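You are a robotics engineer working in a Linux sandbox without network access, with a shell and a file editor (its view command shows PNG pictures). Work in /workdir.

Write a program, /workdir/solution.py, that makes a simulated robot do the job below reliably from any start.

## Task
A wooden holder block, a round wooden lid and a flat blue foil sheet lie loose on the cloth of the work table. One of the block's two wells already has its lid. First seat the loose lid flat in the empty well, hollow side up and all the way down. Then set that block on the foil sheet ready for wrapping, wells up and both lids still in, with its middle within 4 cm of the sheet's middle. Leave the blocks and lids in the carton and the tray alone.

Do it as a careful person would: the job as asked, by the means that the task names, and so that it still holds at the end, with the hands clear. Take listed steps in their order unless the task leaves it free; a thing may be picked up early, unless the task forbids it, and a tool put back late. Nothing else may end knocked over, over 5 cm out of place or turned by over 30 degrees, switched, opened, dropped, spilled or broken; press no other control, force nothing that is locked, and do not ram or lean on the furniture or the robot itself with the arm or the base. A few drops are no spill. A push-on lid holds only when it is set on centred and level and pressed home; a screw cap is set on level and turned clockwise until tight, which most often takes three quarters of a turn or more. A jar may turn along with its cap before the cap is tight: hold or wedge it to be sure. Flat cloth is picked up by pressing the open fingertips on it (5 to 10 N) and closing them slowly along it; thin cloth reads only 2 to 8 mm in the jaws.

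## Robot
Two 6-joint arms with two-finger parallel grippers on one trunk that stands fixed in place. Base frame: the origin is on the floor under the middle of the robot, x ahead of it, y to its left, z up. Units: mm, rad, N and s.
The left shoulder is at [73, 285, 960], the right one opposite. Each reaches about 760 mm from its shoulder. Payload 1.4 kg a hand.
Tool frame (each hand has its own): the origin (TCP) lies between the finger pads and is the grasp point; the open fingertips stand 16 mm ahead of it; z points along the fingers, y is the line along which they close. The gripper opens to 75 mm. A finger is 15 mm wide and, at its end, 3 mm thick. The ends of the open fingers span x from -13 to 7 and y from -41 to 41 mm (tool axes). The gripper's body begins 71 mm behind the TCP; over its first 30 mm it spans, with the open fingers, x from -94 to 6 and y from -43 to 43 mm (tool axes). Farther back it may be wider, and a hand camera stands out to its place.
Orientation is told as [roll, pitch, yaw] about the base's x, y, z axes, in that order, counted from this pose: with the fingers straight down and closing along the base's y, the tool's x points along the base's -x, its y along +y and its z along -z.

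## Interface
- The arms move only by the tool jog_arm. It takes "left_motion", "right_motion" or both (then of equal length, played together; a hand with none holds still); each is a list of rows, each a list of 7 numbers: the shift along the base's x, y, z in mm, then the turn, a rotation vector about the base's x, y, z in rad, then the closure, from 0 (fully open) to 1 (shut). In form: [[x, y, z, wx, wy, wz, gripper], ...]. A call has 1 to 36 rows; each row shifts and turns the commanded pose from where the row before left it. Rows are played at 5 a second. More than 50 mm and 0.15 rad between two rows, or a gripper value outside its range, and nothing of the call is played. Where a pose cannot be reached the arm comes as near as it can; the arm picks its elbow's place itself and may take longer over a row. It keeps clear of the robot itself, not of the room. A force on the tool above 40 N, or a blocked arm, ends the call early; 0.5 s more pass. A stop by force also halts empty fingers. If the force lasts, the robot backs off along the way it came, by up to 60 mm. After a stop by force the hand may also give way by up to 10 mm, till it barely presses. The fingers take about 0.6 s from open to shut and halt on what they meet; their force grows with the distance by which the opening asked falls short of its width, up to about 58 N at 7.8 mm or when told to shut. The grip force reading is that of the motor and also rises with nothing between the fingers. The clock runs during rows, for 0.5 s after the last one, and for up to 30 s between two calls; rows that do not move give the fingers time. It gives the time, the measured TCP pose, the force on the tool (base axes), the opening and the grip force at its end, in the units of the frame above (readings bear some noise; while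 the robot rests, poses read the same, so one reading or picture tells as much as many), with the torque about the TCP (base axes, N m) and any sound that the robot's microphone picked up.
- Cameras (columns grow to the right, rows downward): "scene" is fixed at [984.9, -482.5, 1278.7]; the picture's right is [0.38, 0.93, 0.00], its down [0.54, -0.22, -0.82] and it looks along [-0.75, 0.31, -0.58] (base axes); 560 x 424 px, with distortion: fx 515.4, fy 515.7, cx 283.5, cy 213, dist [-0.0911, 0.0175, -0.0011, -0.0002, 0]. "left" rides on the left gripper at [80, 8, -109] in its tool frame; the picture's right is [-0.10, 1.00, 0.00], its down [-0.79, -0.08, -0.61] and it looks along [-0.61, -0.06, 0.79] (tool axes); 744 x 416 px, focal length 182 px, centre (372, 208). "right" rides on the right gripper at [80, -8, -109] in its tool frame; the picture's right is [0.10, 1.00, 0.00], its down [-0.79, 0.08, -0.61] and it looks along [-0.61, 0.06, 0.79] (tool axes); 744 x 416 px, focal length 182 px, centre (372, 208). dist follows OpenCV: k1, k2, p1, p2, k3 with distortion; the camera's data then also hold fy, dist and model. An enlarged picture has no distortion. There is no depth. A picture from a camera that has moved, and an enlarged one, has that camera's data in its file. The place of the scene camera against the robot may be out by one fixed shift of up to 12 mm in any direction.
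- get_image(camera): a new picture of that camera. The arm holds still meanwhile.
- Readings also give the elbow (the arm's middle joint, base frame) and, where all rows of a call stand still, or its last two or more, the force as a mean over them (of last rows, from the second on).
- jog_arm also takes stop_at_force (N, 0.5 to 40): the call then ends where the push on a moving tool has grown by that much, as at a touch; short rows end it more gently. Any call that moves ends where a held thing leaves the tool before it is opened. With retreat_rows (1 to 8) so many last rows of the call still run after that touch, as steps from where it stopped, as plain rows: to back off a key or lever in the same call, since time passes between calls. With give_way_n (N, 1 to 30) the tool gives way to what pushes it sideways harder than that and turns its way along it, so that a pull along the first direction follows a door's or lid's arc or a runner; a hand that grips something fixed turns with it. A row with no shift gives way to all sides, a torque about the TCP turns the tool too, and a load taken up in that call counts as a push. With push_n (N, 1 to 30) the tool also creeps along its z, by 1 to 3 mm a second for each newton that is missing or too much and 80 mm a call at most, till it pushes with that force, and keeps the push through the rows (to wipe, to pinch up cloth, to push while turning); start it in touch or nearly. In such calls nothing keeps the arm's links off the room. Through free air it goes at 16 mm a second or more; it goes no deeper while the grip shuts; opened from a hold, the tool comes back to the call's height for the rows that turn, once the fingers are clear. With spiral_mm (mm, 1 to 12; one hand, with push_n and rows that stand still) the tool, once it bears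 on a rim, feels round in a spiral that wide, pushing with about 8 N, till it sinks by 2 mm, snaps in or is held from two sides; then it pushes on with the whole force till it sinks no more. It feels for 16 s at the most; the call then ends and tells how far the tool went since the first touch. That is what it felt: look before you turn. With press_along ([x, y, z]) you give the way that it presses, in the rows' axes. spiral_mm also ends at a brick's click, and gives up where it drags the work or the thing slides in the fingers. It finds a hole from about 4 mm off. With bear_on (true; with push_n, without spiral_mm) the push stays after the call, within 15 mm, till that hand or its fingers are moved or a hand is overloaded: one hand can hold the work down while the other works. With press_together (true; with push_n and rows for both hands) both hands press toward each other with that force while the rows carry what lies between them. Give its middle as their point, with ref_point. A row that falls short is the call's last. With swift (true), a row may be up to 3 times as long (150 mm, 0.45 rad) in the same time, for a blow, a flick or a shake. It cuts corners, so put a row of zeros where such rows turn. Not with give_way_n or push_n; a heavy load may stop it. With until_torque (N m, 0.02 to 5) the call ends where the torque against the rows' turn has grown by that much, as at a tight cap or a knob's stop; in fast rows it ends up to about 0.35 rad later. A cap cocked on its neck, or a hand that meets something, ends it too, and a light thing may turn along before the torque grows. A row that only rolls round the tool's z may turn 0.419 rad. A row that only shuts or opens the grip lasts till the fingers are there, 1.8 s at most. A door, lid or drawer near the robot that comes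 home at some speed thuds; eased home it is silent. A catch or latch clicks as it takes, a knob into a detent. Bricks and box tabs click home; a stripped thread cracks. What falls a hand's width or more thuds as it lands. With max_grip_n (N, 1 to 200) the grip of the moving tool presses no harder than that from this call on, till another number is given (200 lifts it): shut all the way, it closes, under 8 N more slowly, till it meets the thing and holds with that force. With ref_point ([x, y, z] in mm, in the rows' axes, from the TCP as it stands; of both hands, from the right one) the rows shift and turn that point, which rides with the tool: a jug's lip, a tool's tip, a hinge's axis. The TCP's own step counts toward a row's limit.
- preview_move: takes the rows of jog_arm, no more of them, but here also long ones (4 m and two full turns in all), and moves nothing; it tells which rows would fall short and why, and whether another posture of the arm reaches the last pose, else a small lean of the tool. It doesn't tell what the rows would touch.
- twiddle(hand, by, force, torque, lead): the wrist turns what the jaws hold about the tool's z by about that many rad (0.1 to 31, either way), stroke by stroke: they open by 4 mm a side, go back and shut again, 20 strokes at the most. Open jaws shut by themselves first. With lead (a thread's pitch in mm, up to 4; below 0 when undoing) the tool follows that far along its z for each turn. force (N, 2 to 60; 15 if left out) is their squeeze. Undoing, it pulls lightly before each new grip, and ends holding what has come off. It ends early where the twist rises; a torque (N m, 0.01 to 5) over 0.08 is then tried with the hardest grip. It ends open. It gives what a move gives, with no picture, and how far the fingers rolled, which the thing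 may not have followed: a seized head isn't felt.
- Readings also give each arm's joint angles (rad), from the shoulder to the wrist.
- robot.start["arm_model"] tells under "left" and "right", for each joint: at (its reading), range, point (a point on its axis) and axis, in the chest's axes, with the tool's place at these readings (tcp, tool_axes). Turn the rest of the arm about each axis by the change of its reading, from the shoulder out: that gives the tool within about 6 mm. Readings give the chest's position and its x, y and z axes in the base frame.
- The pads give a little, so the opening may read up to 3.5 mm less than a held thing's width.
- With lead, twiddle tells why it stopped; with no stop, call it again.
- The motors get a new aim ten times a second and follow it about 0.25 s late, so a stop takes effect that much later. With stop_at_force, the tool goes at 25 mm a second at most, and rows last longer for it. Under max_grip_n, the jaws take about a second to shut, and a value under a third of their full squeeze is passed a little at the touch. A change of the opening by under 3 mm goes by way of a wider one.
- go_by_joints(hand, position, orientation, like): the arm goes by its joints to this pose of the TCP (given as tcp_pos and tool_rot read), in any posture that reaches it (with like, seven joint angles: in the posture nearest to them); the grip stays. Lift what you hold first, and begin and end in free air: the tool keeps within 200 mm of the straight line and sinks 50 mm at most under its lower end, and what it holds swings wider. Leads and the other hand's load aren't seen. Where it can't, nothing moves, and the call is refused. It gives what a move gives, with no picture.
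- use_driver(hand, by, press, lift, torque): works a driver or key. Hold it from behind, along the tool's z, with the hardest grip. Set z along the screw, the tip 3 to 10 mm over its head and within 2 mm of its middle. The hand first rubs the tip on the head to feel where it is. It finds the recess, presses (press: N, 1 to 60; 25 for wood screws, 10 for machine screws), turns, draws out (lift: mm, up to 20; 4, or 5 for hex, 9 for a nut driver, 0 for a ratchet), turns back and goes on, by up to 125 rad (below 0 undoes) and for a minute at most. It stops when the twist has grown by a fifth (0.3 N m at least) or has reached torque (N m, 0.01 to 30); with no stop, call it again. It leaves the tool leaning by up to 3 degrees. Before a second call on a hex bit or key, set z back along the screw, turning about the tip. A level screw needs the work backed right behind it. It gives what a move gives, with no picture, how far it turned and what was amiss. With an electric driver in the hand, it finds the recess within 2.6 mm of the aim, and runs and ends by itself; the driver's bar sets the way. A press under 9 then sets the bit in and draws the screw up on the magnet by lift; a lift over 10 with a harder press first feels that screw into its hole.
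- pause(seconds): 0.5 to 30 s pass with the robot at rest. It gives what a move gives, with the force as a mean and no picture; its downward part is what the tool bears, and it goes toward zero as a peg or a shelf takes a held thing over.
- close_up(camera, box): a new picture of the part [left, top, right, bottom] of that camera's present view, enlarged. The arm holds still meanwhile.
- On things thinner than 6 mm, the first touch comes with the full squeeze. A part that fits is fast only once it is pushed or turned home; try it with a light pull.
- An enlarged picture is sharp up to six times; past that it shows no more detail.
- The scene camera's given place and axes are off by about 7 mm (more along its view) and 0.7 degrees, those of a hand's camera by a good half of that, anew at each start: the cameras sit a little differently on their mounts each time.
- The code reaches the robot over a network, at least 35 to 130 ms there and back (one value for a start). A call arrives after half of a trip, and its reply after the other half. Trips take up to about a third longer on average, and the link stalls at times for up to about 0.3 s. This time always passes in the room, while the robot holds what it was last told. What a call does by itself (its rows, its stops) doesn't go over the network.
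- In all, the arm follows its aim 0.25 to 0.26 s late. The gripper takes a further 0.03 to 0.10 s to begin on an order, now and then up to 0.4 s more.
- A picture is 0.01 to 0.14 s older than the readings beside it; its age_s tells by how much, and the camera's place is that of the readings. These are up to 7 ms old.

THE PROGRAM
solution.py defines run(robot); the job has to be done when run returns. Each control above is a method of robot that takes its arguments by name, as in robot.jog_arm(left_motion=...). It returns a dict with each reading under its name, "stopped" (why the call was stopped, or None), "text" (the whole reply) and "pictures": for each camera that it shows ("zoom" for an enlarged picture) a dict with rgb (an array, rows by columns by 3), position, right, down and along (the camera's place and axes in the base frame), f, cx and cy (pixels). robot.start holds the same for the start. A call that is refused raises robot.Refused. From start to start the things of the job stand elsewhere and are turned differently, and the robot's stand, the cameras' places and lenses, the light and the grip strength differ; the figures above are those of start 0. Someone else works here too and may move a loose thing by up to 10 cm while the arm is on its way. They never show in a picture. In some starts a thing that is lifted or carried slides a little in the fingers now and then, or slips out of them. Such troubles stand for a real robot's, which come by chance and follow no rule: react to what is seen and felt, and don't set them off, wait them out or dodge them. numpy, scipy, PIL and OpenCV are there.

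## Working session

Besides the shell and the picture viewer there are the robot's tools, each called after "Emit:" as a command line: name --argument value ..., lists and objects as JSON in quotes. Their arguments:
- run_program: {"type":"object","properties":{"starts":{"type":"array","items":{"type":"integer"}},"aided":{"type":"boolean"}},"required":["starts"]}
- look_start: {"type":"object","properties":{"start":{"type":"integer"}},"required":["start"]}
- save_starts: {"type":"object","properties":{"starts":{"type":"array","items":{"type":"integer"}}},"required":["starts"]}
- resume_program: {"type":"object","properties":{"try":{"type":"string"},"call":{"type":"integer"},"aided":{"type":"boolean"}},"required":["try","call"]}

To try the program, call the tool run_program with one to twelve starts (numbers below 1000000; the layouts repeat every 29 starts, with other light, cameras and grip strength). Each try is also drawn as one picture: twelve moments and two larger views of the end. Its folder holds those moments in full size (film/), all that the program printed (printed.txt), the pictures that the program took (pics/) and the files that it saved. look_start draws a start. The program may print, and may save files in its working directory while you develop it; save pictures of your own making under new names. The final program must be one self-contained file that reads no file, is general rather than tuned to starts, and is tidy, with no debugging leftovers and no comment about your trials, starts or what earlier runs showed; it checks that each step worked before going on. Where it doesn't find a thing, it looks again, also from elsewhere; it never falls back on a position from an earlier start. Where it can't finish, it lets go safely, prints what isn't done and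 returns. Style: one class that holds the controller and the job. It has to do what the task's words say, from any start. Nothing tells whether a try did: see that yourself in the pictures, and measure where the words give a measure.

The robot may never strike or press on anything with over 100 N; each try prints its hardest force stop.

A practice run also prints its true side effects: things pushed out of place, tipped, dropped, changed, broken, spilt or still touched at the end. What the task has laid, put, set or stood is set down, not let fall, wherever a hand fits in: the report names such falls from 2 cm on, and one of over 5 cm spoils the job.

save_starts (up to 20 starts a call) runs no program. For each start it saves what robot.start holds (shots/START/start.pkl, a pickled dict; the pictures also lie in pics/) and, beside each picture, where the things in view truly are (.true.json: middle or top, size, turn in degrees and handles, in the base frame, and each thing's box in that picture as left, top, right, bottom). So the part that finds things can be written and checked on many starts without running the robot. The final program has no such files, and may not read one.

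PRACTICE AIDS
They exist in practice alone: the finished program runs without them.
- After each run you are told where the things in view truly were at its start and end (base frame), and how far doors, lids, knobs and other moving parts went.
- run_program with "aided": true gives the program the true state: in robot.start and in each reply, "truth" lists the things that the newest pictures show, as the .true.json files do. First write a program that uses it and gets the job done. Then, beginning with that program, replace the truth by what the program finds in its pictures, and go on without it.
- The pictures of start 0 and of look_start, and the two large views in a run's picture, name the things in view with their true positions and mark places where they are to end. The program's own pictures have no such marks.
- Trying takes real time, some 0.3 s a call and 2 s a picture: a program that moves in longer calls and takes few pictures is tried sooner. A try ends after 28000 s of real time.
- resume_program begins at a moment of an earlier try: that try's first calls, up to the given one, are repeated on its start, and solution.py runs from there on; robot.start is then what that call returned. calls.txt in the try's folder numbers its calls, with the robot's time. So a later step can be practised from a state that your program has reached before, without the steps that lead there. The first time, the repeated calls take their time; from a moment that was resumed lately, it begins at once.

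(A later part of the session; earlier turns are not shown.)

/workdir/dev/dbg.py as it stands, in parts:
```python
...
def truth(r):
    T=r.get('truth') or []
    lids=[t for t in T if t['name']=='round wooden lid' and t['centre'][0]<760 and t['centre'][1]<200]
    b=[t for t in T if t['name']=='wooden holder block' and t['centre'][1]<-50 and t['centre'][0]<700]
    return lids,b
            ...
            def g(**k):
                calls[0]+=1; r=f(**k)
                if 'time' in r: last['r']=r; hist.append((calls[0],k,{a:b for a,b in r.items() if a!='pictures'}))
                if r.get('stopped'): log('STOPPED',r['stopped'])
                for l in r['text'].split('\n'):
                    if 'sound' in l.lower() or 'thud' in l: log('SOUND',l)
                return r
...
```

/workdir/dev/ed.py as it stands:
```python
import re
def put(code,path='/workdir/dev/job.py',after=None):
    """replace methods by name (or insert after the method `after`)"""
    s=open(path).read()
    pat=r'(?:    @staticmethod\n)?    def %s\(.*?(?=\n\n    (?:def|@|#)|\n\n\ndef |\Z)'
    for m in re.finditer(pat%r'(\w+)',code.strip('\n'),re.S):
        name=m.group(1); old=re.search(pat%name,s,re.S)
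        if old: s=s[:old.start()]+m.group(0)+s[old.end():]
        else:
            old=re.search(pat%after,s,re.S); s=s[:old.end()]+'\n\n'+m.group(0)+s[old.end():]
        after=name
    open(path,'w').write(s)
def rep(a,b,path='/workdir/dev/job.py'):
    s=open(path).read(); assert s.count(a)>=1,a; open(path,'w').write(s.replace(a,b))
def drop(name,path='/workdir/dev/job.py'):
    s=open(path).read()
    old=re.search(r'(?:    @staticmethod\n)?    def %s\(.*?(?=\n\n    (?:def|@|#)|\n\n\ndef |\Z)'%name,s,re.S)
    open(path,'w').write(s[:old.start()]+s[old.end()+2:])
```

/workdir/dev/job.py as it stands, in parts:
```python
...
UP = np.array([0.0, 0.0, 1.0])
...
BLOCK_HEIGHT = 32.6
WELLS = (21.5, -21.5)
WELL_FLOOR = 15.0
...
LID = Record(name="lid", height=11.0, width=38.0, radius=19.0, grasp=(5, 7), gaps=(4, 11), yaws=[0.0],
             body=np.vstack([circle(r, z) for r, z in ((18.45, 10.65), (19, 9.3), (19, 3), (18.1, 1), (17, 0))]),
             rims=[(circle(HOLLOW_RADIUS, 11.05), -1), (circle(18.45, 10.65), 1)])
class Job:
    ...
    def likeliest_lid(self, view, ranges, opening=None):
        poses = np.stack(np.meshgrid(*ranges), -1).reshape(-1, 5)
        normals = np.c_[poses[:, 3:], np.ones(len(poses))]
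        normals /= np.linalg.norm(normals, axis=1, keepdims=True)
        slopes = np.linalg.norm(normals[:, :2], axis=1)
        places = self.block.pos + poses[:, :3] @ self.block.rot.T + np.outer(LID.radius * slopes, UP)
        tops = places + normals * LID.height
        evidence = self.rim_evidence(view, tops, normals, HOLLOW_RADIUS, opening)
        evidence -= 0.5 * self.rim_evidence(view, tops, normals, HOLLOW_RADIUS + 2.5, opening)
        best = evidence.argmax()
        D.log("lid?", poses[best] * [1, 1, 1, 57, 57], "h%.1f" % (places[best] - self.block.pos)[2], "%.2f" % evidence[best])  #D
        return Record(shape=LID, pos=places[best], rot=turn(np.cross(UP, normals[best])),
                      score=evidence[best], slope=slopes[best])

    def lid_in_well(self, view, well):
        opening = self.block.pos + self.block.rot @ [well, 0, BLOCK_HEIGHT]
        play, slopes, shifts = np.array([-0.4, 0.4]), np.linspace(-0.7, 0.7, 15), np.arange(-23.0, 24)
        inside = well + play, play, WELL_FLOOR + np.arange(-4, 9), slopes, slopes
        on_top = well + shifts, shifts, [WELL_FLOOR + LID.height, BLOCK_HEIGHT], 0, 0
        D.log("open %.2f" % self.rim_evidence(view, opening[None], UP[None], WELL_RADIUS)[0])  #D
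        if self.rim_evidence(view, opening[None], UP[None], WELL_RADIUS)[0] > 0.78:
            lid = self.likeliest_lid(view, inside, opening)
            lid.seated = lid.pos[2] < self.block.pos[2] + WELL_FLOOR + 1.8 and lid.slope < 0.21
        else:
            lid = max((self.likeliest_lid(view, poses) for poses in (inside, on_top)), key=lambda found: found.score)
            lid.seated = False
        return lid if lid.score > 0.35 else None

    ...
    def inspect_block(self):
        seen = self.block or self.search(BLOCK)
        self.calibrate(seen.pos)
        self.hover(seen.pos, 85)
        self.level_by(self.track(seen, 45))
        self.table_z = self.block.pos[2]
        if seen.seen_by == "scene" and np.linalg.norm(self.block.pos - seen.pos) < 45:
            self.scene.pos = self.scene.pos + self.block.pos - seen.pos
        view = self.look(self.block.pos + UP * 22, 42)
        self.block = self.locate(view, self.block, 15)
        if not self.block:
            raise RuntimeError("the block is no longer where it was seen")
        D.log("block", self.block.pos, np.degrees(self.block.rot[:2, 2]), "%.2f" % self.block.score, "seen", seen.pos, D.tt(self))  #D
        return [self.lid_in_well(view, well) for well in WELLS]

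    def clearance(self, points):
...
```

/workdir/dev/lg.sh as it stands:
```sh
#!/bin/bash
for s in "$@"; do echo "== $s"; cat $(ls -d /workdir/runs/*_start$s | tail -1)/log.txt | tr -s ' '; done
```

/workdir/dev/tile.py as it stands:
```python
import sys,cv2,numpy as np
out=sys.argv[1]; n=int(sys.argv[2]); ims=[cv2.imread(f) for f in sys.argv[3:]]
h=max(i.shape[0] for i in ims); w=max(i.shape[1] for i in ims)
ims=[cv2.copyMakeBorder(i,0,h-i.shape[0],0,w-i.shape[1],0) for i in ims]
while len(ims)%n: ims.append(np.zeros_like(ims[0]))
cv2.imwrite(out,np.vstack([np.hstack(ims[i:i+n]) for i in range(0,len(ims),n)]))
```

Emit:
run_program --starts '[48,49,50,51,52,53]' --aided true

```text
start 48: the program ran to its end; ended at 110 s after 120 calls; force stops 0; side effects: none; picture: runs/044_start48/film.png
truly, at the start (base frame, mm): round wooden lid middle [439.0, -20.0, 725.0], turned -121.0 degrees; block top [465.0, -229.0, 735.0], turned -90.0 degrees; wooden holder block middle [465.0, -250.0, 736.0], turned -90.0 degrees; foil wrapping sheet middle [415.0, -440.0, 721.0], its own corners [[330.0, -355.0, 720.0], [341.0, -531.0, 722.0], [499.0, -525.0, 720.0], [490.0, -346.0, 720.0]], 100% lying open; round wooden lid middle [465.0, -272.0, 740.0], turned -90.0 degrees; tape strip middle [586.0, -535.0, 786.0], turned -91.0 degrees; tape strip middle [585.0, -586.0, 786.0], turned -91.0 degrees; tape roll middle [660.0, -562.0, 782.0], turned to 0.0 degrees (shut 0.0, open 360.0); foil wrapping sheet middle [410.0, 700.0, 721.0], its own corners [[338.0, 795.0, 721.0], [325.0, 616.0, 720.0], [484.0, 605.0, 720.0], [495.0, 783.0, 721.0]], 100% lying open; tape dispenser middle [666.0, -562.0, 756.0], turned -91.0 degrees
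truly, at the end (base frame, mm): round wooden lid middle [463.0, -227.0, 753.0], turned -151.0 degrees; block top [465.0, -229.0, 735.0], turned -90.0 degrees; wooden holder block middle [465.0, -250.0, 736.0], turned -90.0 degrees; foil wrapping sheet middle [415.0, -440.0, 721.0], its own corners [[330.0, -355.0, 720.0], [341.0, -531.0, 722.0], [499.0, -525.0, 720.0], [490.0, -346.0, 720.0]], 100% lying open; round wooden lid middle [465.0, -272.0, 740.0], turned -90.0 degrees; tape strip middle [586.0, -535.0, 786.0], turned -91.0 degrees; tape strip middle [585.0, -586.0, 786.0], turned -91.0 degrees
truly, parts that move: tape roll turns from 0 (shut) to 360 (open) degrees: 0 at the start, 0 to 0 on the way, 0 at the end; gift box lid turns from 0 (shut) to 100 (open) degrees: -0 at the start, -0 to -0 on the way, -0 at the end; near storage box clip turns from 0 (shut) to 70 (open) degrees: 0 at the start, 0 to 0 on the way, 0 at the end
Setback: the lid is not to be seen|Setback: the lid is not to be seen|Setback: the lid is not to be seen|Setback: the lid is not to be seen|Setback: the lid is not to be seen|Not done: the lid is not seated, and the block is not ready on the foi calls 120 t 110.3

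start 49: the program ran to its end; ended at 90 s after 105 calls; force stops 0; side effects: none; picture: runs/044_start49/film.png
truly, at the start (base frame, mm): round wooden lid middle [545.0, 49.0, 725.0], turned 86.0 degrees; block top [515.0, -179.0, 735.0], turned -90.0 degrees; wooden holder block middle [515.0, -200.0, 736.0], turned -90.0 degrees; foil wrapping sheet middle [465.0, -390.0, 721.0], its own corners [[380.0, -305.0, 720.0], [391.0, -481.0, 722.0], [549.0, -475.0, 720.0], [540.0, -296.0, 720.0]], 100% lying open; round wooden lid middle [515.0, -222.0, 740.0], turned -90.0 degrees; long unfinished wooden box middle [695.0, 500.0, 749.0], turned -90.0 degrees; wooden holder block middle [685.0, 275.0, 741.0], turned -82.0 degrees; foil wrapping sheet middle [460.0, 750.0, 721.0], its own corners [[388.0, 845.0, 721.0], [374.0, 666.0, 720.0], [534.0, 655.0, 720.0], [545.0, 833.0, 721.0]], 100% lying open; square unfinished wooden box middle [778.0, 458.0, 806.0], turned -90.0 degrees; low unfinished wooden box middle [774.0, 558.0, 806.0], turned -90.0 degrees; square unfinished wooden box middle [778.0, 458.0, 751.0], turned -90.0 degrees; wooden holder block middle [783.0, 361.0, 741.0], turned -178.0 degrees; wooden holder block middle [774.0, 315.0, 741.0], turned -179.0 degrees; low unfinished wooden box middle [774.0, 558.0, 751.0], turned -90.0 degrees
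truly, at the end (base frame, mm): round wooden lid middle [462.0, -363.0, 741.0], turned 59.0 degrees; block top [461.0, -363.0, 735.0], turned -91.0 degrees; wooden holder block middle [461.0, -384.0, 737.0], turned -91.0 degrees; foil wrapping sheet middle [465.0, -390.0, 721.0], its own corners [[381.0, -305.0, 720.0], [391.0, -482.0, 721.0], [550.0, -475.0, 720.0], [540.0, -296.0, 720.0]], 100% lying open; round wooden lid middle [460.0, -406.0, 741.0], turned -93.0 degrees; tape strip middle [636.0, -485.0, 786.0], turned -91.0 degrees; tape strip middle [636.0, -536.0, 786.0], turned -91.0 degrees
truly, parts that move: tape roll turns from 0 (shut) to 360 (open) degrees: 0 at the start, 0 to 0 on the way, 0 at the end; gift box lid turns from 0 (shut) to 100 (open) degrees: -0 at the start, -0 to -0 on the way, -0 at the end
Done: both lids are seated and the block stands in the middle of the f calls 105 t 90.4

start 50: the program ran to its end; ended at 103 s after 120 calls; force stops 0; side effects: none; picture: runs/044_start50/film.png
truly, at the start (base frame, mm): round wooden lid middle [349.0, -135.0, 725.0], turned 63.0 degrees; block top [465.0, -229.0, 735.0], turned -90.0 degrees; wooden holder block middle [465.0, -250.0, 736.0], turned -90.0 degrees; foil wrapping sheet middle [415.0, -440.0, 721.0], its own corners [[330.0, -355.0, 720.0], [341.0, -531.0, 722.0], [499.0, -525.0, 720.0], [490.0, -346.0, 720.0]], 100% lying open; round wooden lid middle [465.0, -272.0, 740.0], turned -90.0 degrees; tape strip middle [586.0, -535.0, 786.0], turned -91.0 degrees; tape strip middle [586.0, -586.0, 786.0], turned -91.0 degrees
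truly, at the end (base frame, mm): round wooden lid middle [419.0, -416.0, 741.0], turned 54.0 degrees; block top [419.0, -416.0, 735.0], turned -91.0 degrees; wooden holder block middle [419.0, -437.0, 737.0], turned -91.0 degrees; foil wrapping sheet middle [415.0, -440.0, 721.0], its own corners [[330.0, -355.0, 720.0], [341.0, -532.0, 721.0], [500.0, -525.0, 720.0], [490.0, -346.0, 720.0]], 100% lying open; round wooden lid middle [418.0, -459.0, 741.0], turned -91.0 degrees; tape strip middle [586.0, -535.0, 786.0], turned -91.0 degrees; tape strip middle [586.0, -586.0, 786.0], turned -91.0 degrees
truly, parts that move: tape roll turns from 0 (shut) to 360 (open) degrees: 0 at the start, 0 to 0 on the way, 0 at the end; gift box lid turns from 0 (shut) to 100 (open) degrees: -0 at the start, -0 to -0 on the way, -0 at the end; near storage box clip turns from 0 (shut) to 70 (open) degrees: 0 at the start, 0 to 0 on the way, 0 at the end
Setback: the lid is no longer where it was seen|Done: both lids are seated and the block stands in the middle of the f calls 120 t 103.3

start 51: the program ran to its end; ended at 94 s after 93 calls; force stops 0; side effects: none; picture: runs/044_start51/film.png
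truly, at the start (base frame, mm): round wooden lid middle [474.0, -94.0, 725.0], turned 59.0 degrees; block top [565.0, -229.0, 735.0], turned -90.0 degrees; wooden holder block middle [565.0, -250.0, 736.0], turned -90.0 degrees; foil wrapping sheet middle [515.0, -440.0, 721.0], its own corners [[430.0, -355.0, 720.0], [441.0, -531.0, 722.0], [599.0, -525.0, 720.0], [590.0, -346.0, 720.0]], 100% lying open; foil wrapping sheet middle [510.0, 700.0, 721.0], its own corners [[438.0, 795.0, 721.0], [425.0, 616.0, 720.0], [584.0, 605.0, 720.0], [595.0, 783.0, 721.0]], 100% lying open; round wooden lid middle [565.0, -272.0, 740.0], turned -90.0 degrees; square unfinished wooden box middle [828.0, 408.0, 806.0], turned -90.0 degrees; tape strip middle [686.0, -535.0, 786.0], turned -91.0 degrees
truly, at the end (base frame, mm): round wooden lid middle [520.0, -416.0, 741.0], turned 33.0 degrees; block top [520.0, -416.0, 735.0], turned -91.0 degrees; wooden holder block middle [520.0, -437.0, 737.0], turned -91.0 degrees; foil wrapping sheet middle [515.0, -440.0, 721.0], its own corners [[430.0, -355.0, 720.0], [440.0, -532.0, 721.0], [600.0, -526.0, 720.0], [590.0, -347.0, 720.0]], 100% lying open; round wooden lid middle [519.0, -459.0, 741.0], turned -91.0 degrees
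truly, parts that move: tape roll turns from 0 (shut) to 360 (open) degrees: 0 at the start, 0 to 0 on the way, 0 at the end; gift box lid turns from 0 (shut) to 100 (open) degrees: -0 at the start, -0 to -0 on the way, -0 at the end; near storage box clip turns from 0 (shut) to 70 (open) degrees: 0 at the start, 0 to 0 on the way, 0 at the end
Done: both lids are seated and the block stands in the middle of the f calls 93 t 93.6

start 52: the program ran to its end; ended at 119 s after 124 calls; force stops 0; side effects: none; picture: runs/044_start52/film.png
truly, at the start (base frame, mm): round wooden lid middle [471.0, -118.0, 725.0], turned -141.0 degrees; block top [515.0, -229.0, 735.0], turned -90.0 degrees; wooden holder block middle [515.0, -250.0, 736.0], turned -90.0 degrees; foil wrapping sheet middle [465.0, -440.0, 721.0], its own corners [[380.0, -355.0, 720.0], [391.0, -531.0, 722.0], [549.0, -525.0, 720.0], [540.0, -346.0, 720.0]], 100% lying open; round wooden lid middle [515.0, -272.0, 740.0], turned -90.0 degrees; long unfinished wooden box middle [695.0, 450.0, 749.0], turned -90.0 degrees; foil wrapping sheet middle [460.0, 700.0, 721.0], its own corners [[388.0, 795.0, 721.0], [374.0, 616.0, 720.0], [534.0, 605.0, 720.0], [545.0, 783.0, 721.0]], 100% lying open; square unfinished wooden box middle [778.0, 408.0, 806.0], turned -90.0 degrees; low unfinished wooden box middle [774.0, 508.0, 806.0], turned -90.0 degrees; square unfinished wooden box middle [778.0, 408.0, 751.0], turned -90.0 degrees; low unfinished wooden box middle [774.0, 508.0, 751.0], turned -90.0 degrees; tape strip middle [636.0, -535.0, 786.0], turned -91.0 degrees
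truly, at the end (base frame, mm): round wooden lid middle [496.0, -239.0, 755.0], turned -176.0 degrees; block top [499.0, -237.0, 735.0], turned -82.0 degrees; wooden holder block middle [502.0, -258.0, 736.0], turned -82.0 degrees; foil wrapping sheet middle [465.0, -440.0, 721.0], its own corners [[380.0, -355.0, 720.0], [391.0, -531.0, 722.0], [549.0, -525.0, 720.0], [540.0, -346.0, 720.0]], 100% lying open; round wooden lid middle [505.0, -279.0, 740.0], turned -82.0 degrees; tape strip middle [636.0, -535.0, 786.0], turned -91.0 degrees
truly, parts that move: tape roll turns from 0 (shut) to 360 (open) degrees: 0 at the start, 0 to 0 on the way, 0 at the end; gift box lid turns from 0 (shut) to 100 (open) degrees: -0 at the start, -0 to -0 on the way, -0 at the end
Setback: the lid is not to be seen|Setback: the lid is not to be seen|Setback: the lid is not to be seen|Setback: the lid is not to be seen|Setback: the lid is not to be seen|Not done: the lid is not seated, and the block is not ready on the foi calls 124 t 119.3

start 53: the program ran to its end; ended at 86 s after 90 calls; force stops 0; side effects: none; picture: runs/044_start53/film.png
truly, at the start (base frame, mm): round wooden lid middle [409.0, -168.0, 725.0], turned -176.0 degrees; block top [465.0, -229.0, 735.0], turned -90.0 degrees; wooden holder block middle [465.0, -250.0, 736.0], turned -90.0 degrees; foil wrapping sheet middle [415.0, -440.0, 721.0], its own corners [[330.0, -355.0, 720.0], [341.0, -531.0, 722.0], [499.0, -525.0, 720.0], [490.0, -346.0, 720.0]], 100% lying open; round wooden lid middle [465.0, -272.0, 740.0], turned -90.0 degrees; long unfinished wooden box middle [645.0, 450.0, 749.0], turned -90.0 degrees; wooden holder block middle [635.0, 225.0, 741.0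], turned -82.0 degrees; tape strip middle [586.0, -535.0, 786.0], turned -91.0 degrees; square unfinished wooden box middle [728.0, 408.0, 806.0], turned -90.0 degrees; square unfinished wooden box middle [728.0, 408.0, 751.0], turned -90.0 degrees; foil wrapping sheet middle [410.0, 700.0, 721.0], its own corners [[338.0, 795.0, 721.0], [325.0, 616.0, 720.0], [484.0, 605.0, 720.0], [495.0, 783.0, 721.0]], 100% lying open; tape roll middle [660.0, -562.0, 782.0], turned to 0.0 degrees (shut 0.0, open 360.0); tape dispenser middle [666.0, -562.0, 756.0], turned -91.0 degrees; wooden holder block middle [797.0, 287.0, 747.0], turned -102.0 degrees; plastic basket middle [799.0, 463.0, 770.0], turned -90.0 degrees; open carton middle [791.0, 191.0, 810.0], turned -90.0 degrees
truly, at the end (base frame, mm): round wooden lid middle [419.0, -416.0, 741.0], turned 169.0 degrees; block top [420.0, -415.0, 735.0], turned -90.0 degrees; wooden holder block middle [420.0, -437.0, 737.0], turned -90.0 degrees; foil wrapping sheet middle [415.0, -440.0, 721.0], its own corners [[330.0, -355.0, 720.0], [341.0, -532.0, 721.0], [500.0, -525.0, 720.0], [490.0, -346.0, 720.0]], 100% lying open; round wooden lid middle [419.0, -458.0, 741.0], turned -91.0 degrees; tape strip middle [586.0, -535.0, 786.0], turned -91.0 degrees; wooden holder block middle [635.0, 225.0, 741.0], turned -82.0 degrees; long unfinished wooden box middle [645.0, 450.0, 749.0], turned -90.0 degrees
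truly, parts that move: tape roll turns from 0 (shut) to 360 (open) degrees: 0 at the start, 0 to 0 on the way, 0 at the end; gift box lid turns from 0 (shut) to 100 (open) degrees: -0 at the start, -0 to -0 on the way, -0 at the end; near storage box clip turns from 0 (shut) to 70 (open) degrees: 0 at the start, 0 to 0 on the way, 0 at the end
Done: both lids are seated and the block stands in the middle of the f calls 90 t 85.9
```

```bash
cd /workdir && for s in 48 52; do dev/lg.sh $s | cut -c1-150 | sed -n '/dropped/,/not to be/p' | grep -v "miss\|search" | head -44; done; for s in 49 50 51 53; do dev/lg.sh $s | grep "dropped"; done; ls runs/044_start48/o0[345]*block.jpg runs/044_start52/o0[3456]*block.jpg | tr '\n' ' '
```

```text
c42 dropped [-7.9 6.7 2. ] lid[463, -227, 753]t47 ock[465, -250, 736]t0 T0
c47 block [ 463.9 -251. 719.3] [0.1 0.1] 0.88 seen [ 463.1 -249.1 720. ] lid[463, -227, 753]t47 ock[465, -250, 736]t0 T0
c47 open 0.81
c47 lid? [ 21.9 0.4 23. 11.4 -28.5] h32.0 0.30
c47 open 1.00
c47 lid? [-21.1 -0.4 14. 0. 0. ] h14.0 0.90
Setback: the lid is not to be seen
c32 dropped [-7.5 -6.8 2. ] lid[507, -236, 758]t0 ock[515, -250, 736]t0 T0
c37 block [ 514.9 -251.2 721.3] [ 0.2 -0. ] 0.69 seen [ 516.3 -250.1 722.3] lid[507, -236, 758]t0 ock[515, -250, 736]t0 T0
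c37 open 0.52
c37 lid? [ 21.1 -0.4 13. -5.7 -22.8] h20.3 0.69
c37 lid? [15.5 4. 26. 0. 0. ] h26.0 1.00
c37 open 0.92
c37 lid? [-21.9 -0.4 14. 0. 0. ] h14.0 0.84
c44 press 0.5 [-1.6 -1.4 8.6] [-1.3, 0.1, 1.5] lid[507, -236, 758]t0 ock[515, -250, 736]t0 T0
c45 press 1.5 [2.9 2.8 6.7] [-0.4, 0.1, 2.9] lid[509, -234, 759]t33 ock[515, -250, 736]t0 T0
c46 press 3 [-2.6 1.3 -4.8] [-5.8, -0.4, 3.2] lid[502, -237, 755]t75 ock[506, -256, 736]t0 T0
c51 block [ 502.2 -259.5 721.4] [ 0.2 -0.1] 0.88 seen [ 515.3 -247.8 721.3] lid[496, -239, 755]t71 ock[502, -258, 736]t0 T0
c51 open 0.84
c51 lid? [21.1 -0.4 21. 39.9 28.5] h33.4 0.17
c51 open 1.00
c51 lid? [-21.1 0.4 16. 0. 0. ] h15.9 0.88
Setback: the lid is not to be seen
c34 dropped [-6.8 7.8 2. ] lid[506, -171, 758]t0 ock[515, -200, 736]t0 T0
c49 dropped [ 3.1 -12.1 2. ] lid[469, -241, 758]t0 ock[465, -250, 736]t0 T0
c36 dropped [ 7.3 -2.6 2. ] lid[567, -230, 752]t45 ock[565, -250, 736]t0 T0
c33 dropped [11.4 0.8 2. ] lid[467, -228, 752]t43 ock[465, -250, 736]t0 T0
runs/044_start48/o031_block.jpg runs/044_start48/o033_block.jpg runs/044_start48/o035_block.jpg runs/044_start48/o037_block.jpg runs/044_start48/o039_block.jpg runs/044_start48/o046_block.jpg runs/044_start48/o047_block.jpg runs/044_start52/o036_block.jpg runs/044_start52/o037_block.jpg runs/044_start52/o039_block.jpg runs/044_start52/o041_block.jpg runs/044_start52/o043_block.jpg runs/044_start52/o050_block.jpg runs/044_start52/o051_block.jpg runs/044_start52/o065_block.jpg runs/044_start52/o066_block.jpg 
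```

```bash
cd /workdir && echo "runs with press but no forced drop:"; for f in $(grep -l " press " runs/*/log.txt); do grep -q dropped $f || echo $f; done; echo "runs with a normal release: $(grep -l released runs/*/log.txt | wc -l)"; cat > dev/e15.py <<'E'
from ed import *
rep("np.linspace(-0.7, 0.7, 15), np.arange(-23.0, 24)","np.tan(np.linspace(-0.9, 0.9, 19)), np.arange(-23.0, 24)")
rep("on_top = well + shifts, shifts, [WELL_FLOOR + LID.height, BLOCK_HEIGHT], 0, 0","on_top = well + shifts, shifts, BLOCK_HEIGHT, 0, 0")
E
PYTHONPATH=dev python3 dev/e15.py; cp dev/job.py solution.py; python3 dev/tile.py dev/m.png 2 runs/044_start48/o047_block.jpg runs/044_start52/o037_block.jpg runs/044_start52/o051_block.jpg runs/044_start53/o038_block.jpg
```

```text
runs with press but no forced drop:
runs/017_start9/log.txt
runs with a normal release: 60
```

View /workdir/dev/m.png

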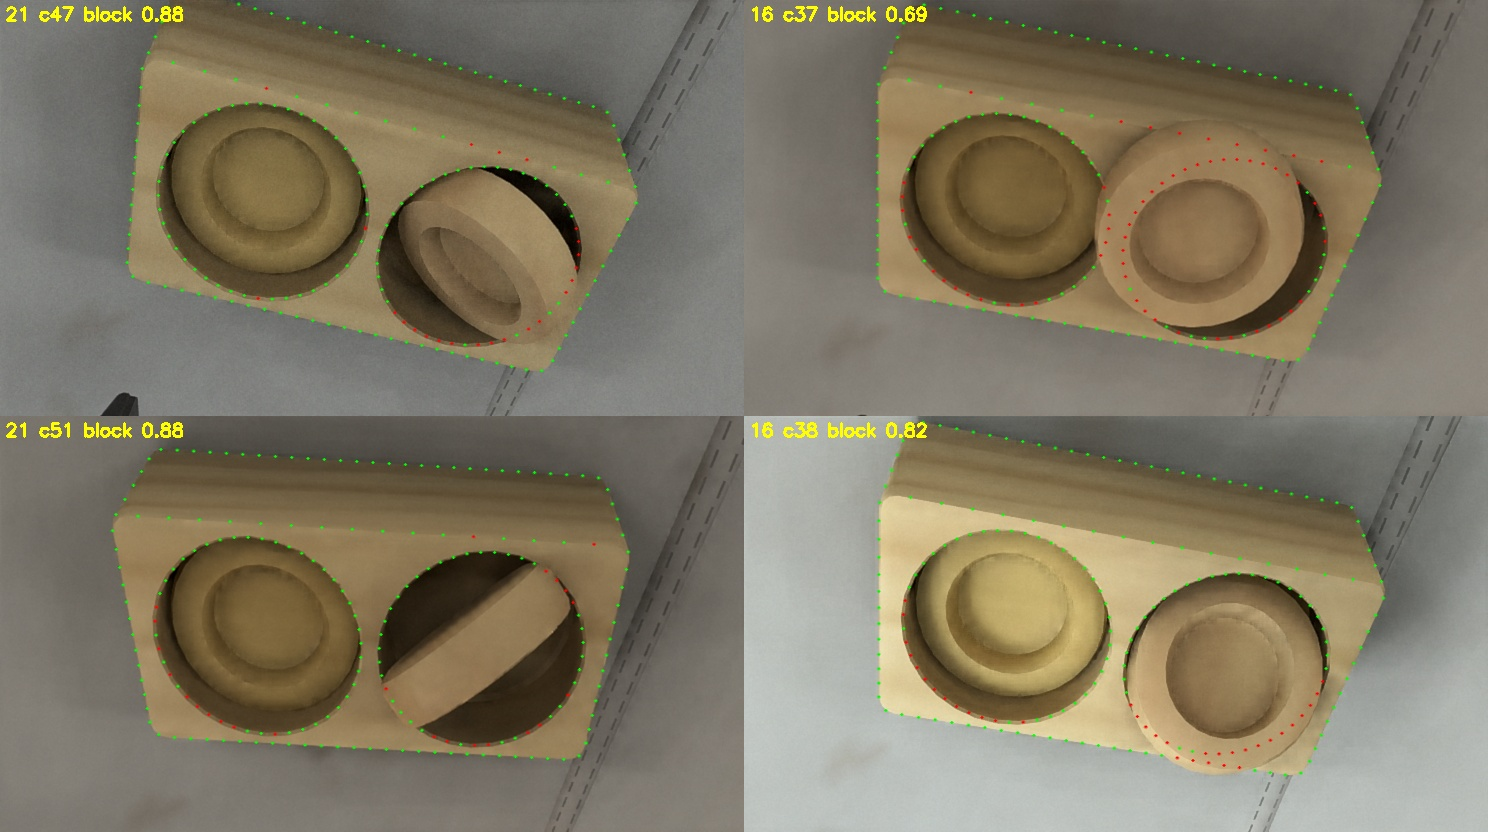

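```bash
cd /workdir && cat > dev/e16.py <<'E'
from ed import *
rep('''        places = self.block.pos + poses[:, :3] @ self.block.rot.T + np.outer(LID.radius * slopes, UP)
''','''        cocked = np.c_[-normals[:, :2] * (LID.height / 2 + 4.5 * slopes[:, None]), LID.radius * slopes]
        places = self.block.pos + poses[:, :3] @ self.block.rot.T + cocked
''')
rep('''        return [self.lid_in_well(view, well) for well in WELLS]
''','''        D.keep(self, view)  #D
        return [self.lid_in_well(view, well) for well in WELLS]
''')
E
PYTHONPATH=dev python3 dev/e16.py; cat >> dev/dbg.py <<'E'
def keep(j,view):
    if not last: return
    import pickle; pickle.dump((dict(pos=view.pos,axes=view.axes,focal=view.focal,centre=view.centre,size=view.size,light=np.float16(view.light),wood=view.wood),j.block.pos,j.block.rot,truth(j.reading)),open(f'well{calls[0]:03d}.pkl','wb'))
E
cp dev/job.py solution.py
cat runs/03[4-9]*/log.txt runs/04[0-3]*/log.txt | grep "lid?" | tr -d '[]' | awk '{s=sqrt($6*$6+$7*$7); print substr($8,2),$9,s}' > /tmp/l.txt; python3 -c "
import numpy as np
a=np.loadtxt('/tmp/l.txt'); g=a[a[:,1]>0.35]; e=a[a[:,1]<=0.35]
print(len(g),'h',np.sort(g[:,0])[[0,1,2,-8,-7,-6,-5,-4,-3,-2,-1]],'score',np.sort(g[:,1])[:10],'slope',np.sort(g[:,2])[-10:].round(1)); print(len(e),np.sort(e[:,1])[-8:])"
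```

```text
380 h [12.  12.  12.  16.  16.  16.  16.  16.  16.  16.1 16.1] score [0.54 0.58 0.59 0.6  0.61 0.61 0.61 0.62 0.62 0.63] slope [5.7 5.7 5.7 5.7 5.7 5.7 8.1 8.1 8.1 8.1]
80 [0.14 0.14 0.15 0.16 0.21 0.22 0.24 0.26]
```

Emit:
run_program --starts '[48,52,54,55,56,57]' --aided true

```text
start 48: the program ran to its end; ended at 103 s after 116 calls; force stops 0; side effects: none; picture: runs/045_start48/film.png
truly, at the start (base frame, mm): round wooden lid middle [439.0, -20.0, 725.0], turned -121.0 degrees; block top [465.0, -229.0, 735.0], turned -90.0 degrees; wooden holder block middle [465.0, -250.0, 736.0], turned -90.0 degrees; foil wrapping sheet middle [415.0, -440.0, 721.0], its own corners [[330.0, -355.0, 720.0], [341.0, -531.0, 722.0], [499.0, -525.0, 720.0], [490.0, -346.0, 720.0]], 100% lying open; round wooden lid middle [465.0, -272.0, 740.0], turned -90.0 degrees; tape strip middle [586.0, -535.0, 786.0], turned -91.0 degrees; tape strip middle [585.0, -586.0, 786.0], turned -91.0 degrees; tape roll middle [660.0, -562.0, 782.0], turned to 0.0 degrees (shut 0.0, open 360.0); foil wrapping sheet middle [410.0, 700.0, 721.0], its own corners [[338.0, 795.0, 721.0], [325.0, 616.0, 720.0], [484.0, 605.0, 720.0], [495.0, 783.0, 721.0]], 100% lying open; tape dispenser middle [666.0, -562.0, 756.0], turned -91.0 degrees
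truly, at the end (base frame, mm): round wooden lid middle [419.0, -416.0, 741.0], turned -149.0 degrees; block top [418.0, -416.0, 735.0], turned -92.0 degrees; wooden holder block middle [417.0, -437.0, 737.0], turned -92.0 degrees; foil wrapping sheet middle [414.0, -440.0, 721.0], its own corners [[331.0, -354.0, 720.0], [339.0, -531.0, 721.0], [498.0, -526.0, 720.0], [490.0, -347.0, 720.0]], 100% lying open; round wooden lid middle [417.0, -459.0, 741.0], turned -91.0 degrees; tape strip middle [586.0, -535.0, 786.0], turned -91.0 degrees; tape strip middle [585.0, -586.0, 786.0], turned -91.0 degrees
truly, parts that move: tape roll turns from 0 (shut) to 360 (open) degrees: 0 at the start, 0 to 0 on the way, 0 at the end; gift box lid turns from 0 (shut) to 100 (open) degrees: -0 at the start, -0 to -0 on the way, -0 at the end; near storage box clip turns from 0 (shut) to 70 (open) degrees: 0 at the start, 0 to 0 on the way, 0 at the end
Done: both lids are seated and the block stands in the middle of the f calls 116 t 102.6

start 52: the program ran to its end; ended at 137 s after 158 calls; force stops 0; side effects: none; picture: runs/045_start52/film.png
truly, at the start (base frame, mm): round wooden lid middle [471.0, -118.0, 725.0], turned -141.0 degrees; block top [515.0, -229.0, 735.0], turned -90.0 degrees; wooden holder block middle [515.0, -250.0, 736.0], turned -90.0 degrees; foil wrapping sheet middle [465.0, -440.0, 721.0], its own corners [[380.0, -355.0, 720.0], [391.0, -531.0, 722.0], [549.0, -525.0, 720.0], [540.0, -346.0, 720.0]], 100% lying open; round wooden lid middle [515.0, -272.0, 740.0], turned -90.0 degrees; long unfinished wooden box middle [695.0, 450.0, 749.0], turned -90.0 degrees; foil wrapping sheet middle [460.0, 700.0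, 721.0], its own corners [[388.0, 795.0, 721.0], [374.0, 616.0, 720.0], [534.0, 605.0, 720.0], [545.0, 783.0, 721.0]], 100% lying open; square unfinished wooden box middle [778.0, 408.0, 806.0], turned -90.0 degrees; low unfinished wooden box middle [774.0, 508.0, 806.0], turned -90.0 degrees; square unfinished wooden box middle [778.0, 408.0, 751.0], turned -90.0 degrees; low unfinished wooden box middle [774.0, 508.0, 751.0], turned -90.0 degrees; tape strip middle [636.0, -535.0, 786.0], turned -91.0 degrees
truly, at the end (base frame, mm): round wooden lid middle [473.0, -412.0, 741.0], turned -164.0 degrees; block top [473.0, -412.0, 735.0], turned -91.0 degrees; wooden holder block middle [473.0, -433.0, 737.0], turned -91.0 degrees; foil wrapping sheet middle [465.0, -440.0, 721.0], its own corners [[380.0, -355.0, 720.0], [391.0, -532.0, 721.0], [550.0, -525.0, 720.0], [540.0, -346.0, 720.0]], 100% lying open; round wooden lid middle [472.0, -455.0, 741.0], turned -101.0 degrees; tape strip middle [636.0, -535.0, 786.0], turned -91.0 degrees
truly, parts that move: tape roll turns from 0 (shut) to 360 (open) degrees: 0 at the start, 0 to 0 on the way, 0 at the end; gift box lid turns from 0 (shut) to 100 (open) degrees: -0 at the start, -0 to -0 on the way, -0 at the end; near storage box clip turns from 0 (shut) to 70 (open) degrees: 0 at the start, 0 to 0 on the way, 0 at the end
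Setback: the lid is no longer where it was seen|Setback: stopped in row 2 (right hand): the held thing left the tool; |Done: both lids are seated and the block stands in the middle of the f calls 158 t 136.5

start 54: the program ran to its end; ended at 132 s after 132 calls; force stops 0; side effects: none; picture: runs/045_start54/film.png
truly, at the start (base frame, mm): round wooden lid middle [609.0, -82.0, 725.0], turned -91.0 degrees; block top [565.0, -229.0, 735.0], turned -90.0 degrees; wooden holder block middle [565.0, -250.0, 736.0], turned -90.0 degrees; foil wrapping sheet middle [515.0, -440.0, 721.0], its own corners [[430.0, -355.0, 720.0], [441.0, -531.0, 722.0], [599.0, -525.0, 720.0], [590.0, -346.0, 720.0]], 100% lying open; round wooden lid middle [565.0, -272.0, 740.0], turned -90.0 degrees; foil wrapping sheet middle [510.0, 700.0, 721.0], its own corners [[438.0, 795.0, 721.0], [425.0, 616.0, 720.0], [584.0, 605.0, 720.0], [595.0, 783.0, 721.0]], 100% lying open; wooden holder block middle [735.0, 225.0, 741.0], turned -82.0 degrees; square unfinished wooden box middle [828.0, 408.0, 806.0], turned -90.0 degrees; tape strip middle [686.0, -535.0, 786.0], turned -91.0 degrees
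truly, at the end (base frame, mm): round wooden lid middle [561.0, -230.0, 754.0], turned -180.0 degrees; block top [562.0, -227.0, 735.0], turned -89.0 degrees; wooden holder block middle [563.0, -248.0, 736.0], turned -89.0 degrees; foil wrapping sheet middle [515.0, -440.0, 721.0], its own corners [[430.0, -355.0, 720.0], [441.0, -531.0, 722.0], [599.0, -525.0, 720.0], [590.0, -346.0, 720.0]], 100% lying open; round wooden lid middle [563.0, -269.0, 740.0], turned -89.0 degrees
truly, parts that move: tape roll turns from 0 (shut) to 360 (open) degrees: 0 at the start, 0 to 0 on the way, 0 at the end
Setback: the lid is not to be seen|Setback: the lid is not to be seen|Setback: the lid is not to be seen|Setback: the lid is not to be seen|Setback: the lid is not to be seen|Not done: the lid is not seated, and the block is not ready on the foi calls 132 t 131.5

start 55: the program ran to its end; ended at 100 s after 107 calls; force stops 0; side effects: none; picture: runs/045_start55/film.png
truly, at the start (base frame, mm): round wooden lid middle [543.0, -198.0, 725.0], turned 57.0 degrees; block top [465.0, -229.0, 735.0], turned -90.0 degrees; wooden holder block middle [465.0, -250.0, 736.0], turned -90.0 degrees; foil wrapping sheet middle [415.0, -440.0, 721.0], its own corners [[330.0, -355.0, 720.0], [341.0, -531.0, 722.0], [499.0, -525.0, 720.0], [490.0, -346.0, 720.0]], 100% lying open; round wooden lid middle [465.0, -272.0, 740.0], turned -90.0 degrees; tape strip middle [586.0, -535.0, 786.0], turned -91.0 degrees; tape strip middle [585.0, -586.0, 786.0], turned -91.0 degrees; tape roll middle [660.0, -562.0, 782.0], turned to 0.0 degrees (shut 0.0, open 360.0); tape dispenser middle [666.0, -562.0, 756.0], turned -91.0 degrees
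truly, at the end (base frame, mm): round wooden lid middle [422.0, -416.0, 741.0], turned 56.0 degrees; block top [423.0, -417.0, 735.0], turned -92.0 degrees; wooden holder block middle [422.0, -438.0, 737.0], turned -92.0 degrees; foil wrapping sheet middle [415.0, -440.0, 721.0], its own corners [[330.0, -355.0, 720.0], [340.0, -532.0, 721.0], [500.0, -526.0, 720.0], [490.0, -346.0, 720.0]], 100% lying open; round wooden lid middle [421.0, -460.0, 741.0], turned -93.0 degrees; tape strip middle [586.0, -535.0, 786.0], turned -91.0 degrees; wooden holder block middle [635.0, 225.0, 741.0], turned -82.0 degrees; tape strip middle [585.0, -586.0, 786.0], turned -91.0 degrees
truly, parts that move: tape roll turns from 0 (shut) to 360 (open) degrees: 0 at the start, 0 to 0 on the way, 0 at the end; gift box lid turns from 0 (shut) to 100 (open) degrees: -0 at the start, -0 to -0 on the way, -0 at the end; near storage box clip turns from 0 (shut) to 70 (open) degrees: 0 at the start, 0 to 0 on the way, 0 at the end
Done: both lids are seated and the block stands in the middle of the f calls 107 t 99.5

start 56: the program ran to its end; ended at 72 s after 82 calls; force stops 0; side effects: none; picture: runs/045_start56/film.png
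truly, at the start (base frame, mm): round wooden lid middle [596.0, -80.0, 725.0], turned 176.0 degrees; block top [565.0, -179.0, 735.0], turned -90.0 degrees; wooden holder block middle [565.0, -200.0, 736.0], turned -90.0 degrees; foil wrapping sheet middle [515.0, -390.0, 721.0], its own corners [[430.0, -305.0, 720.0], [441.0, -481.0, 722.0], [599.0, -475.0, 720.0], [590.0, -296.0, 720.0]], 100% lying open; round wooden lid middle [565.0, -222.0, 740.0], turned -90.0 degrees; long unfinished wooden box middle [745.0, 500.0, 749.0], turned -90.0 degrees; foil wrapping sheet middle [510.0, 750.0, 721.0], its own corners [[438.0, 845.0, 721.0], [425.0, 666.0, 720.0], [584.0, 655.0, 720.0], [595.0, 833.0, 721.0]], 100% lying open; wooden holder block middle [735.0, 275.0, 741.0], turned -82.0 degrees
truly, at the end (base frame, mm): round wooden lid middle [514.0, -363.0, 741.0], turned 164.0 degrees; block top [513.0, -362.0, 735.0], turned -90.0 degrees; wooden holder block middle [513.0, -384.0, 737.0], turned -90.0 degrees; foil wrapping sheet middle [515.0, -390.0, 721.0], its own corners [[430.0, -305.0, 720.0], [441.0, -482.0, 721.0], [600.0, -475.0, 720.0], [590.0, -296.0, 720.0]], 100% lying open; round wooden lid middle [513.0, -405.0, 741.0], turned -90.0 degrees
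truly, parts that move: tape roll turns from 0 (shut) to 360 (open) degrees: 0 at the start, 0 to 0 on the way, 0 at the end; gift box lid turns from 0 (shut) to 100 (open) degrees: -0 at the start, -0 to -0 on the way, -0 at the end
Done: both lids are seated and the block stands in the middle of the f calls 82 t 72.0

start 57: the program ran to its end; ended at 73 s after 78 calls; force stops 0; side effects: none; picture: runs/045_start57/film.png
truly, at the start (base frame, mm): round wooden lid middle [417.0, -130.0, 725.0], turned -88.0 degrees; block top [565.0, -229.0, 735.0], turned -90.0 degrees; wooden holder block middle [565.0, -250.0, 736.0], turned -90.0 degrees; foil wrapping sheet middle [515.0, -440.0, 721.0], its own corners [[430.0, -355.0, 720.0], [441.0, -531.0, 722.0], [599.0, -525.0, 720.0], [590.0, -346.0, 720.0]], 100% lying open; round wooden lid middle [565.0, -272.0, 740.0], turned -90.0 degrees; tape strip middle [686.0, -535.0, 786.0], turned -91.0 degrees; foil wrapping sheet middle [510.0, 700.0, 721.0], its own corners [[438.0, 795.0, 721.0], [425.0, 616.0, 720.0], [584.0, 605.0, 720.0], [595.0, 783.0, 721.0]], 100% lying open; tape strip middle [685.0, -586.0, 786.0], turned -91.0 degrees
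truly, at the end (base frame, mm): round wooden lid middle [520.0, -418.0, 741.0], turned -106.0 degrees; block top [520.0, -418.0, 735.0], turned -90.0 degrees; wooden holder block middle [520.0, -439.0, 737.0], turned -90.0 degrees; foil wrapping sheet middle [515.0, -440.0, 721.0], its own corners [[430.0, -355.0, 720.0], [441.0, -532.0, 721.0], [600.0, -526.0, 720.0], [590.0, -346.0, 720.0]], 100% lying open; round wooden lid middle [520.0, -460.0, 741.0], turned -91.0 degrees
truly, parts that move: tape roll turns from 0 (shut) to 360 (open) degrees: 0 at the start, 0 to 0 on the way, 0 at the end; gift box lid turns from 0 (shut) to 100 (open) degrees: -0 at the start, -0 to -0 on the way, -0 at the end; near storage box clip turns from 0 (shut) to 70 (open) degrees: 0 at the start, 0 to 0 on the way, 0 at the end
Done: both lids are seated and the block stands in the middle of the f calls 78 t 73.2
```

```bash
cd /workdir && for s in 54; do dev/lg.sh $s | cut -c1-150 | sed -n '/dropped/,/not to be/p' | grep -v "search" | head -44; done; for s in 48 52 55 56 57; do dev/lg.sh $s | grep "dropped"; done; dev/lg.sh 52 | grep -B4 -A1 Setback | cut -c1-150
```

```text
c39 dropped [1.6 9.5 2. ] lid[565, -226, 753]t51 ock[565, -250, 736]t0 T0
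c44 block [ 565.4 -249.1 723.4] [ 0.2 -0.1] 0.85 seen [ 564. -245.6 728.6] lid[565, -226, 753]t51 ock[565, -250, 736]t0 T0
c44 open 0.66
c44 lid? [ 21.1 -0.4 16. -71.8 71.8] h32.6 0.85
c44 lid? [16.5 1. 32.6 0. 0. ] h32.6 0.39
c44 open 1.00
c44 lid? [-21.1 -0.4 12. 0. -5.7] h13.9 0.94
c46 miss [ 10.5 7.6 -26.8] 0.90
c48 miss [-0.6 4.9 -7.5] 0.90
c50 miss [-0.9 0.1 -0.9] 0.91
c51 press 0.5 [ 0.2 -0.5 9.8] [-1.7, -0.9, 1.7] lid[565, -226, 753]t51 ock[565, -250, 736]t0 T0
c52 press 1.5 [-3.7 -0.6 -1.2] [1.7, 0.1, 1.9] lid[565, -226, 753]t51 ock[565, -250, 736]t0 T0
c53 press 3 [ -5.6 -1.5 -15.5] [-0.9, -0.1, 1.1] lid[565, -226, 753]t51 ock[565, -250, 736]t0 T0
c54 press 5 [-11.3 -1.8 -35.6] [0.8, -0.4, 2.7] lid[565, -225, 755]t76 ock[565, -247, 736]t0 T0
c59 block [ 563.2 -247.1 723.2] [ 0.1 -0.1] 0.87 seen [ 565.4 -245.8 724.4] lid[561, -230, 754]t90 ock[563, -248, 736]t0 T0
c59 open 0.83
c59 lid? [21.1 0.4 19. 58.7 58.7] h34.7 0.09
c59 open 1.00
c59 lid? [-21.9 -0.4 12. 0. 5.7] h13.9 0.93
Setback: the lid is not to be seen
c40 dropped [-7.9 6.7 2. ] lid[456, -222, 758]t0 ock[465, -250, 736]t0 T0
c53 dropped [-7.5 -6.8 2. ] lid[507, -236, 758]t0 ock[515, -250, 736]t0 T0
c34 dropped [ 6.5 -11.1 2. ] lid[471, -240, 758]t0 ock[465, -250, 736]t0 T0
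c41 dropped [-0.7 -5.1 2. ] lid[565, -179, 740]t0 ock[565, -200, 736]t0 T0
c38 dropped [-3.6 -8.5 2. ] lid[565, -230, 740]t0 ock[565, -252, 736]t0 T0
c11 plan tilt 0.20 swing 0.00
c13 hollow 1.00
c13 plan tilt 0.20 swing 0.00
c15 miss [ -2.5 4. -70.5] 1.00
Setback: the lid is no longer where it was seen
c17 lid[456, -46, 725]t0 ock[515, -250, 736]t0 T0
--
c111 load [ 5.9 -0.1 42.1] [1.3 0.2] 0.79 2.6
c111 taken [-5.3 0.1 27.7] lid[517, -228, 741]t1 ock[516, -249, 737]t1 T2
c111 pinched [-5.3 0.1 27.7] lid[517, -228, 741]t1 ock[516, -249, 737]t1 T2
c113 STOPPED stopped in row 2 (right hand): the held thing left the tool; the commanded pose is now the measured one
Setback: stopped in row 2 (right hand): the held thing left the tool; the commanded pose is now the measured one
c113 lid[510, -228, 740]t0 ock[510, -250, 736]t0 T0
```

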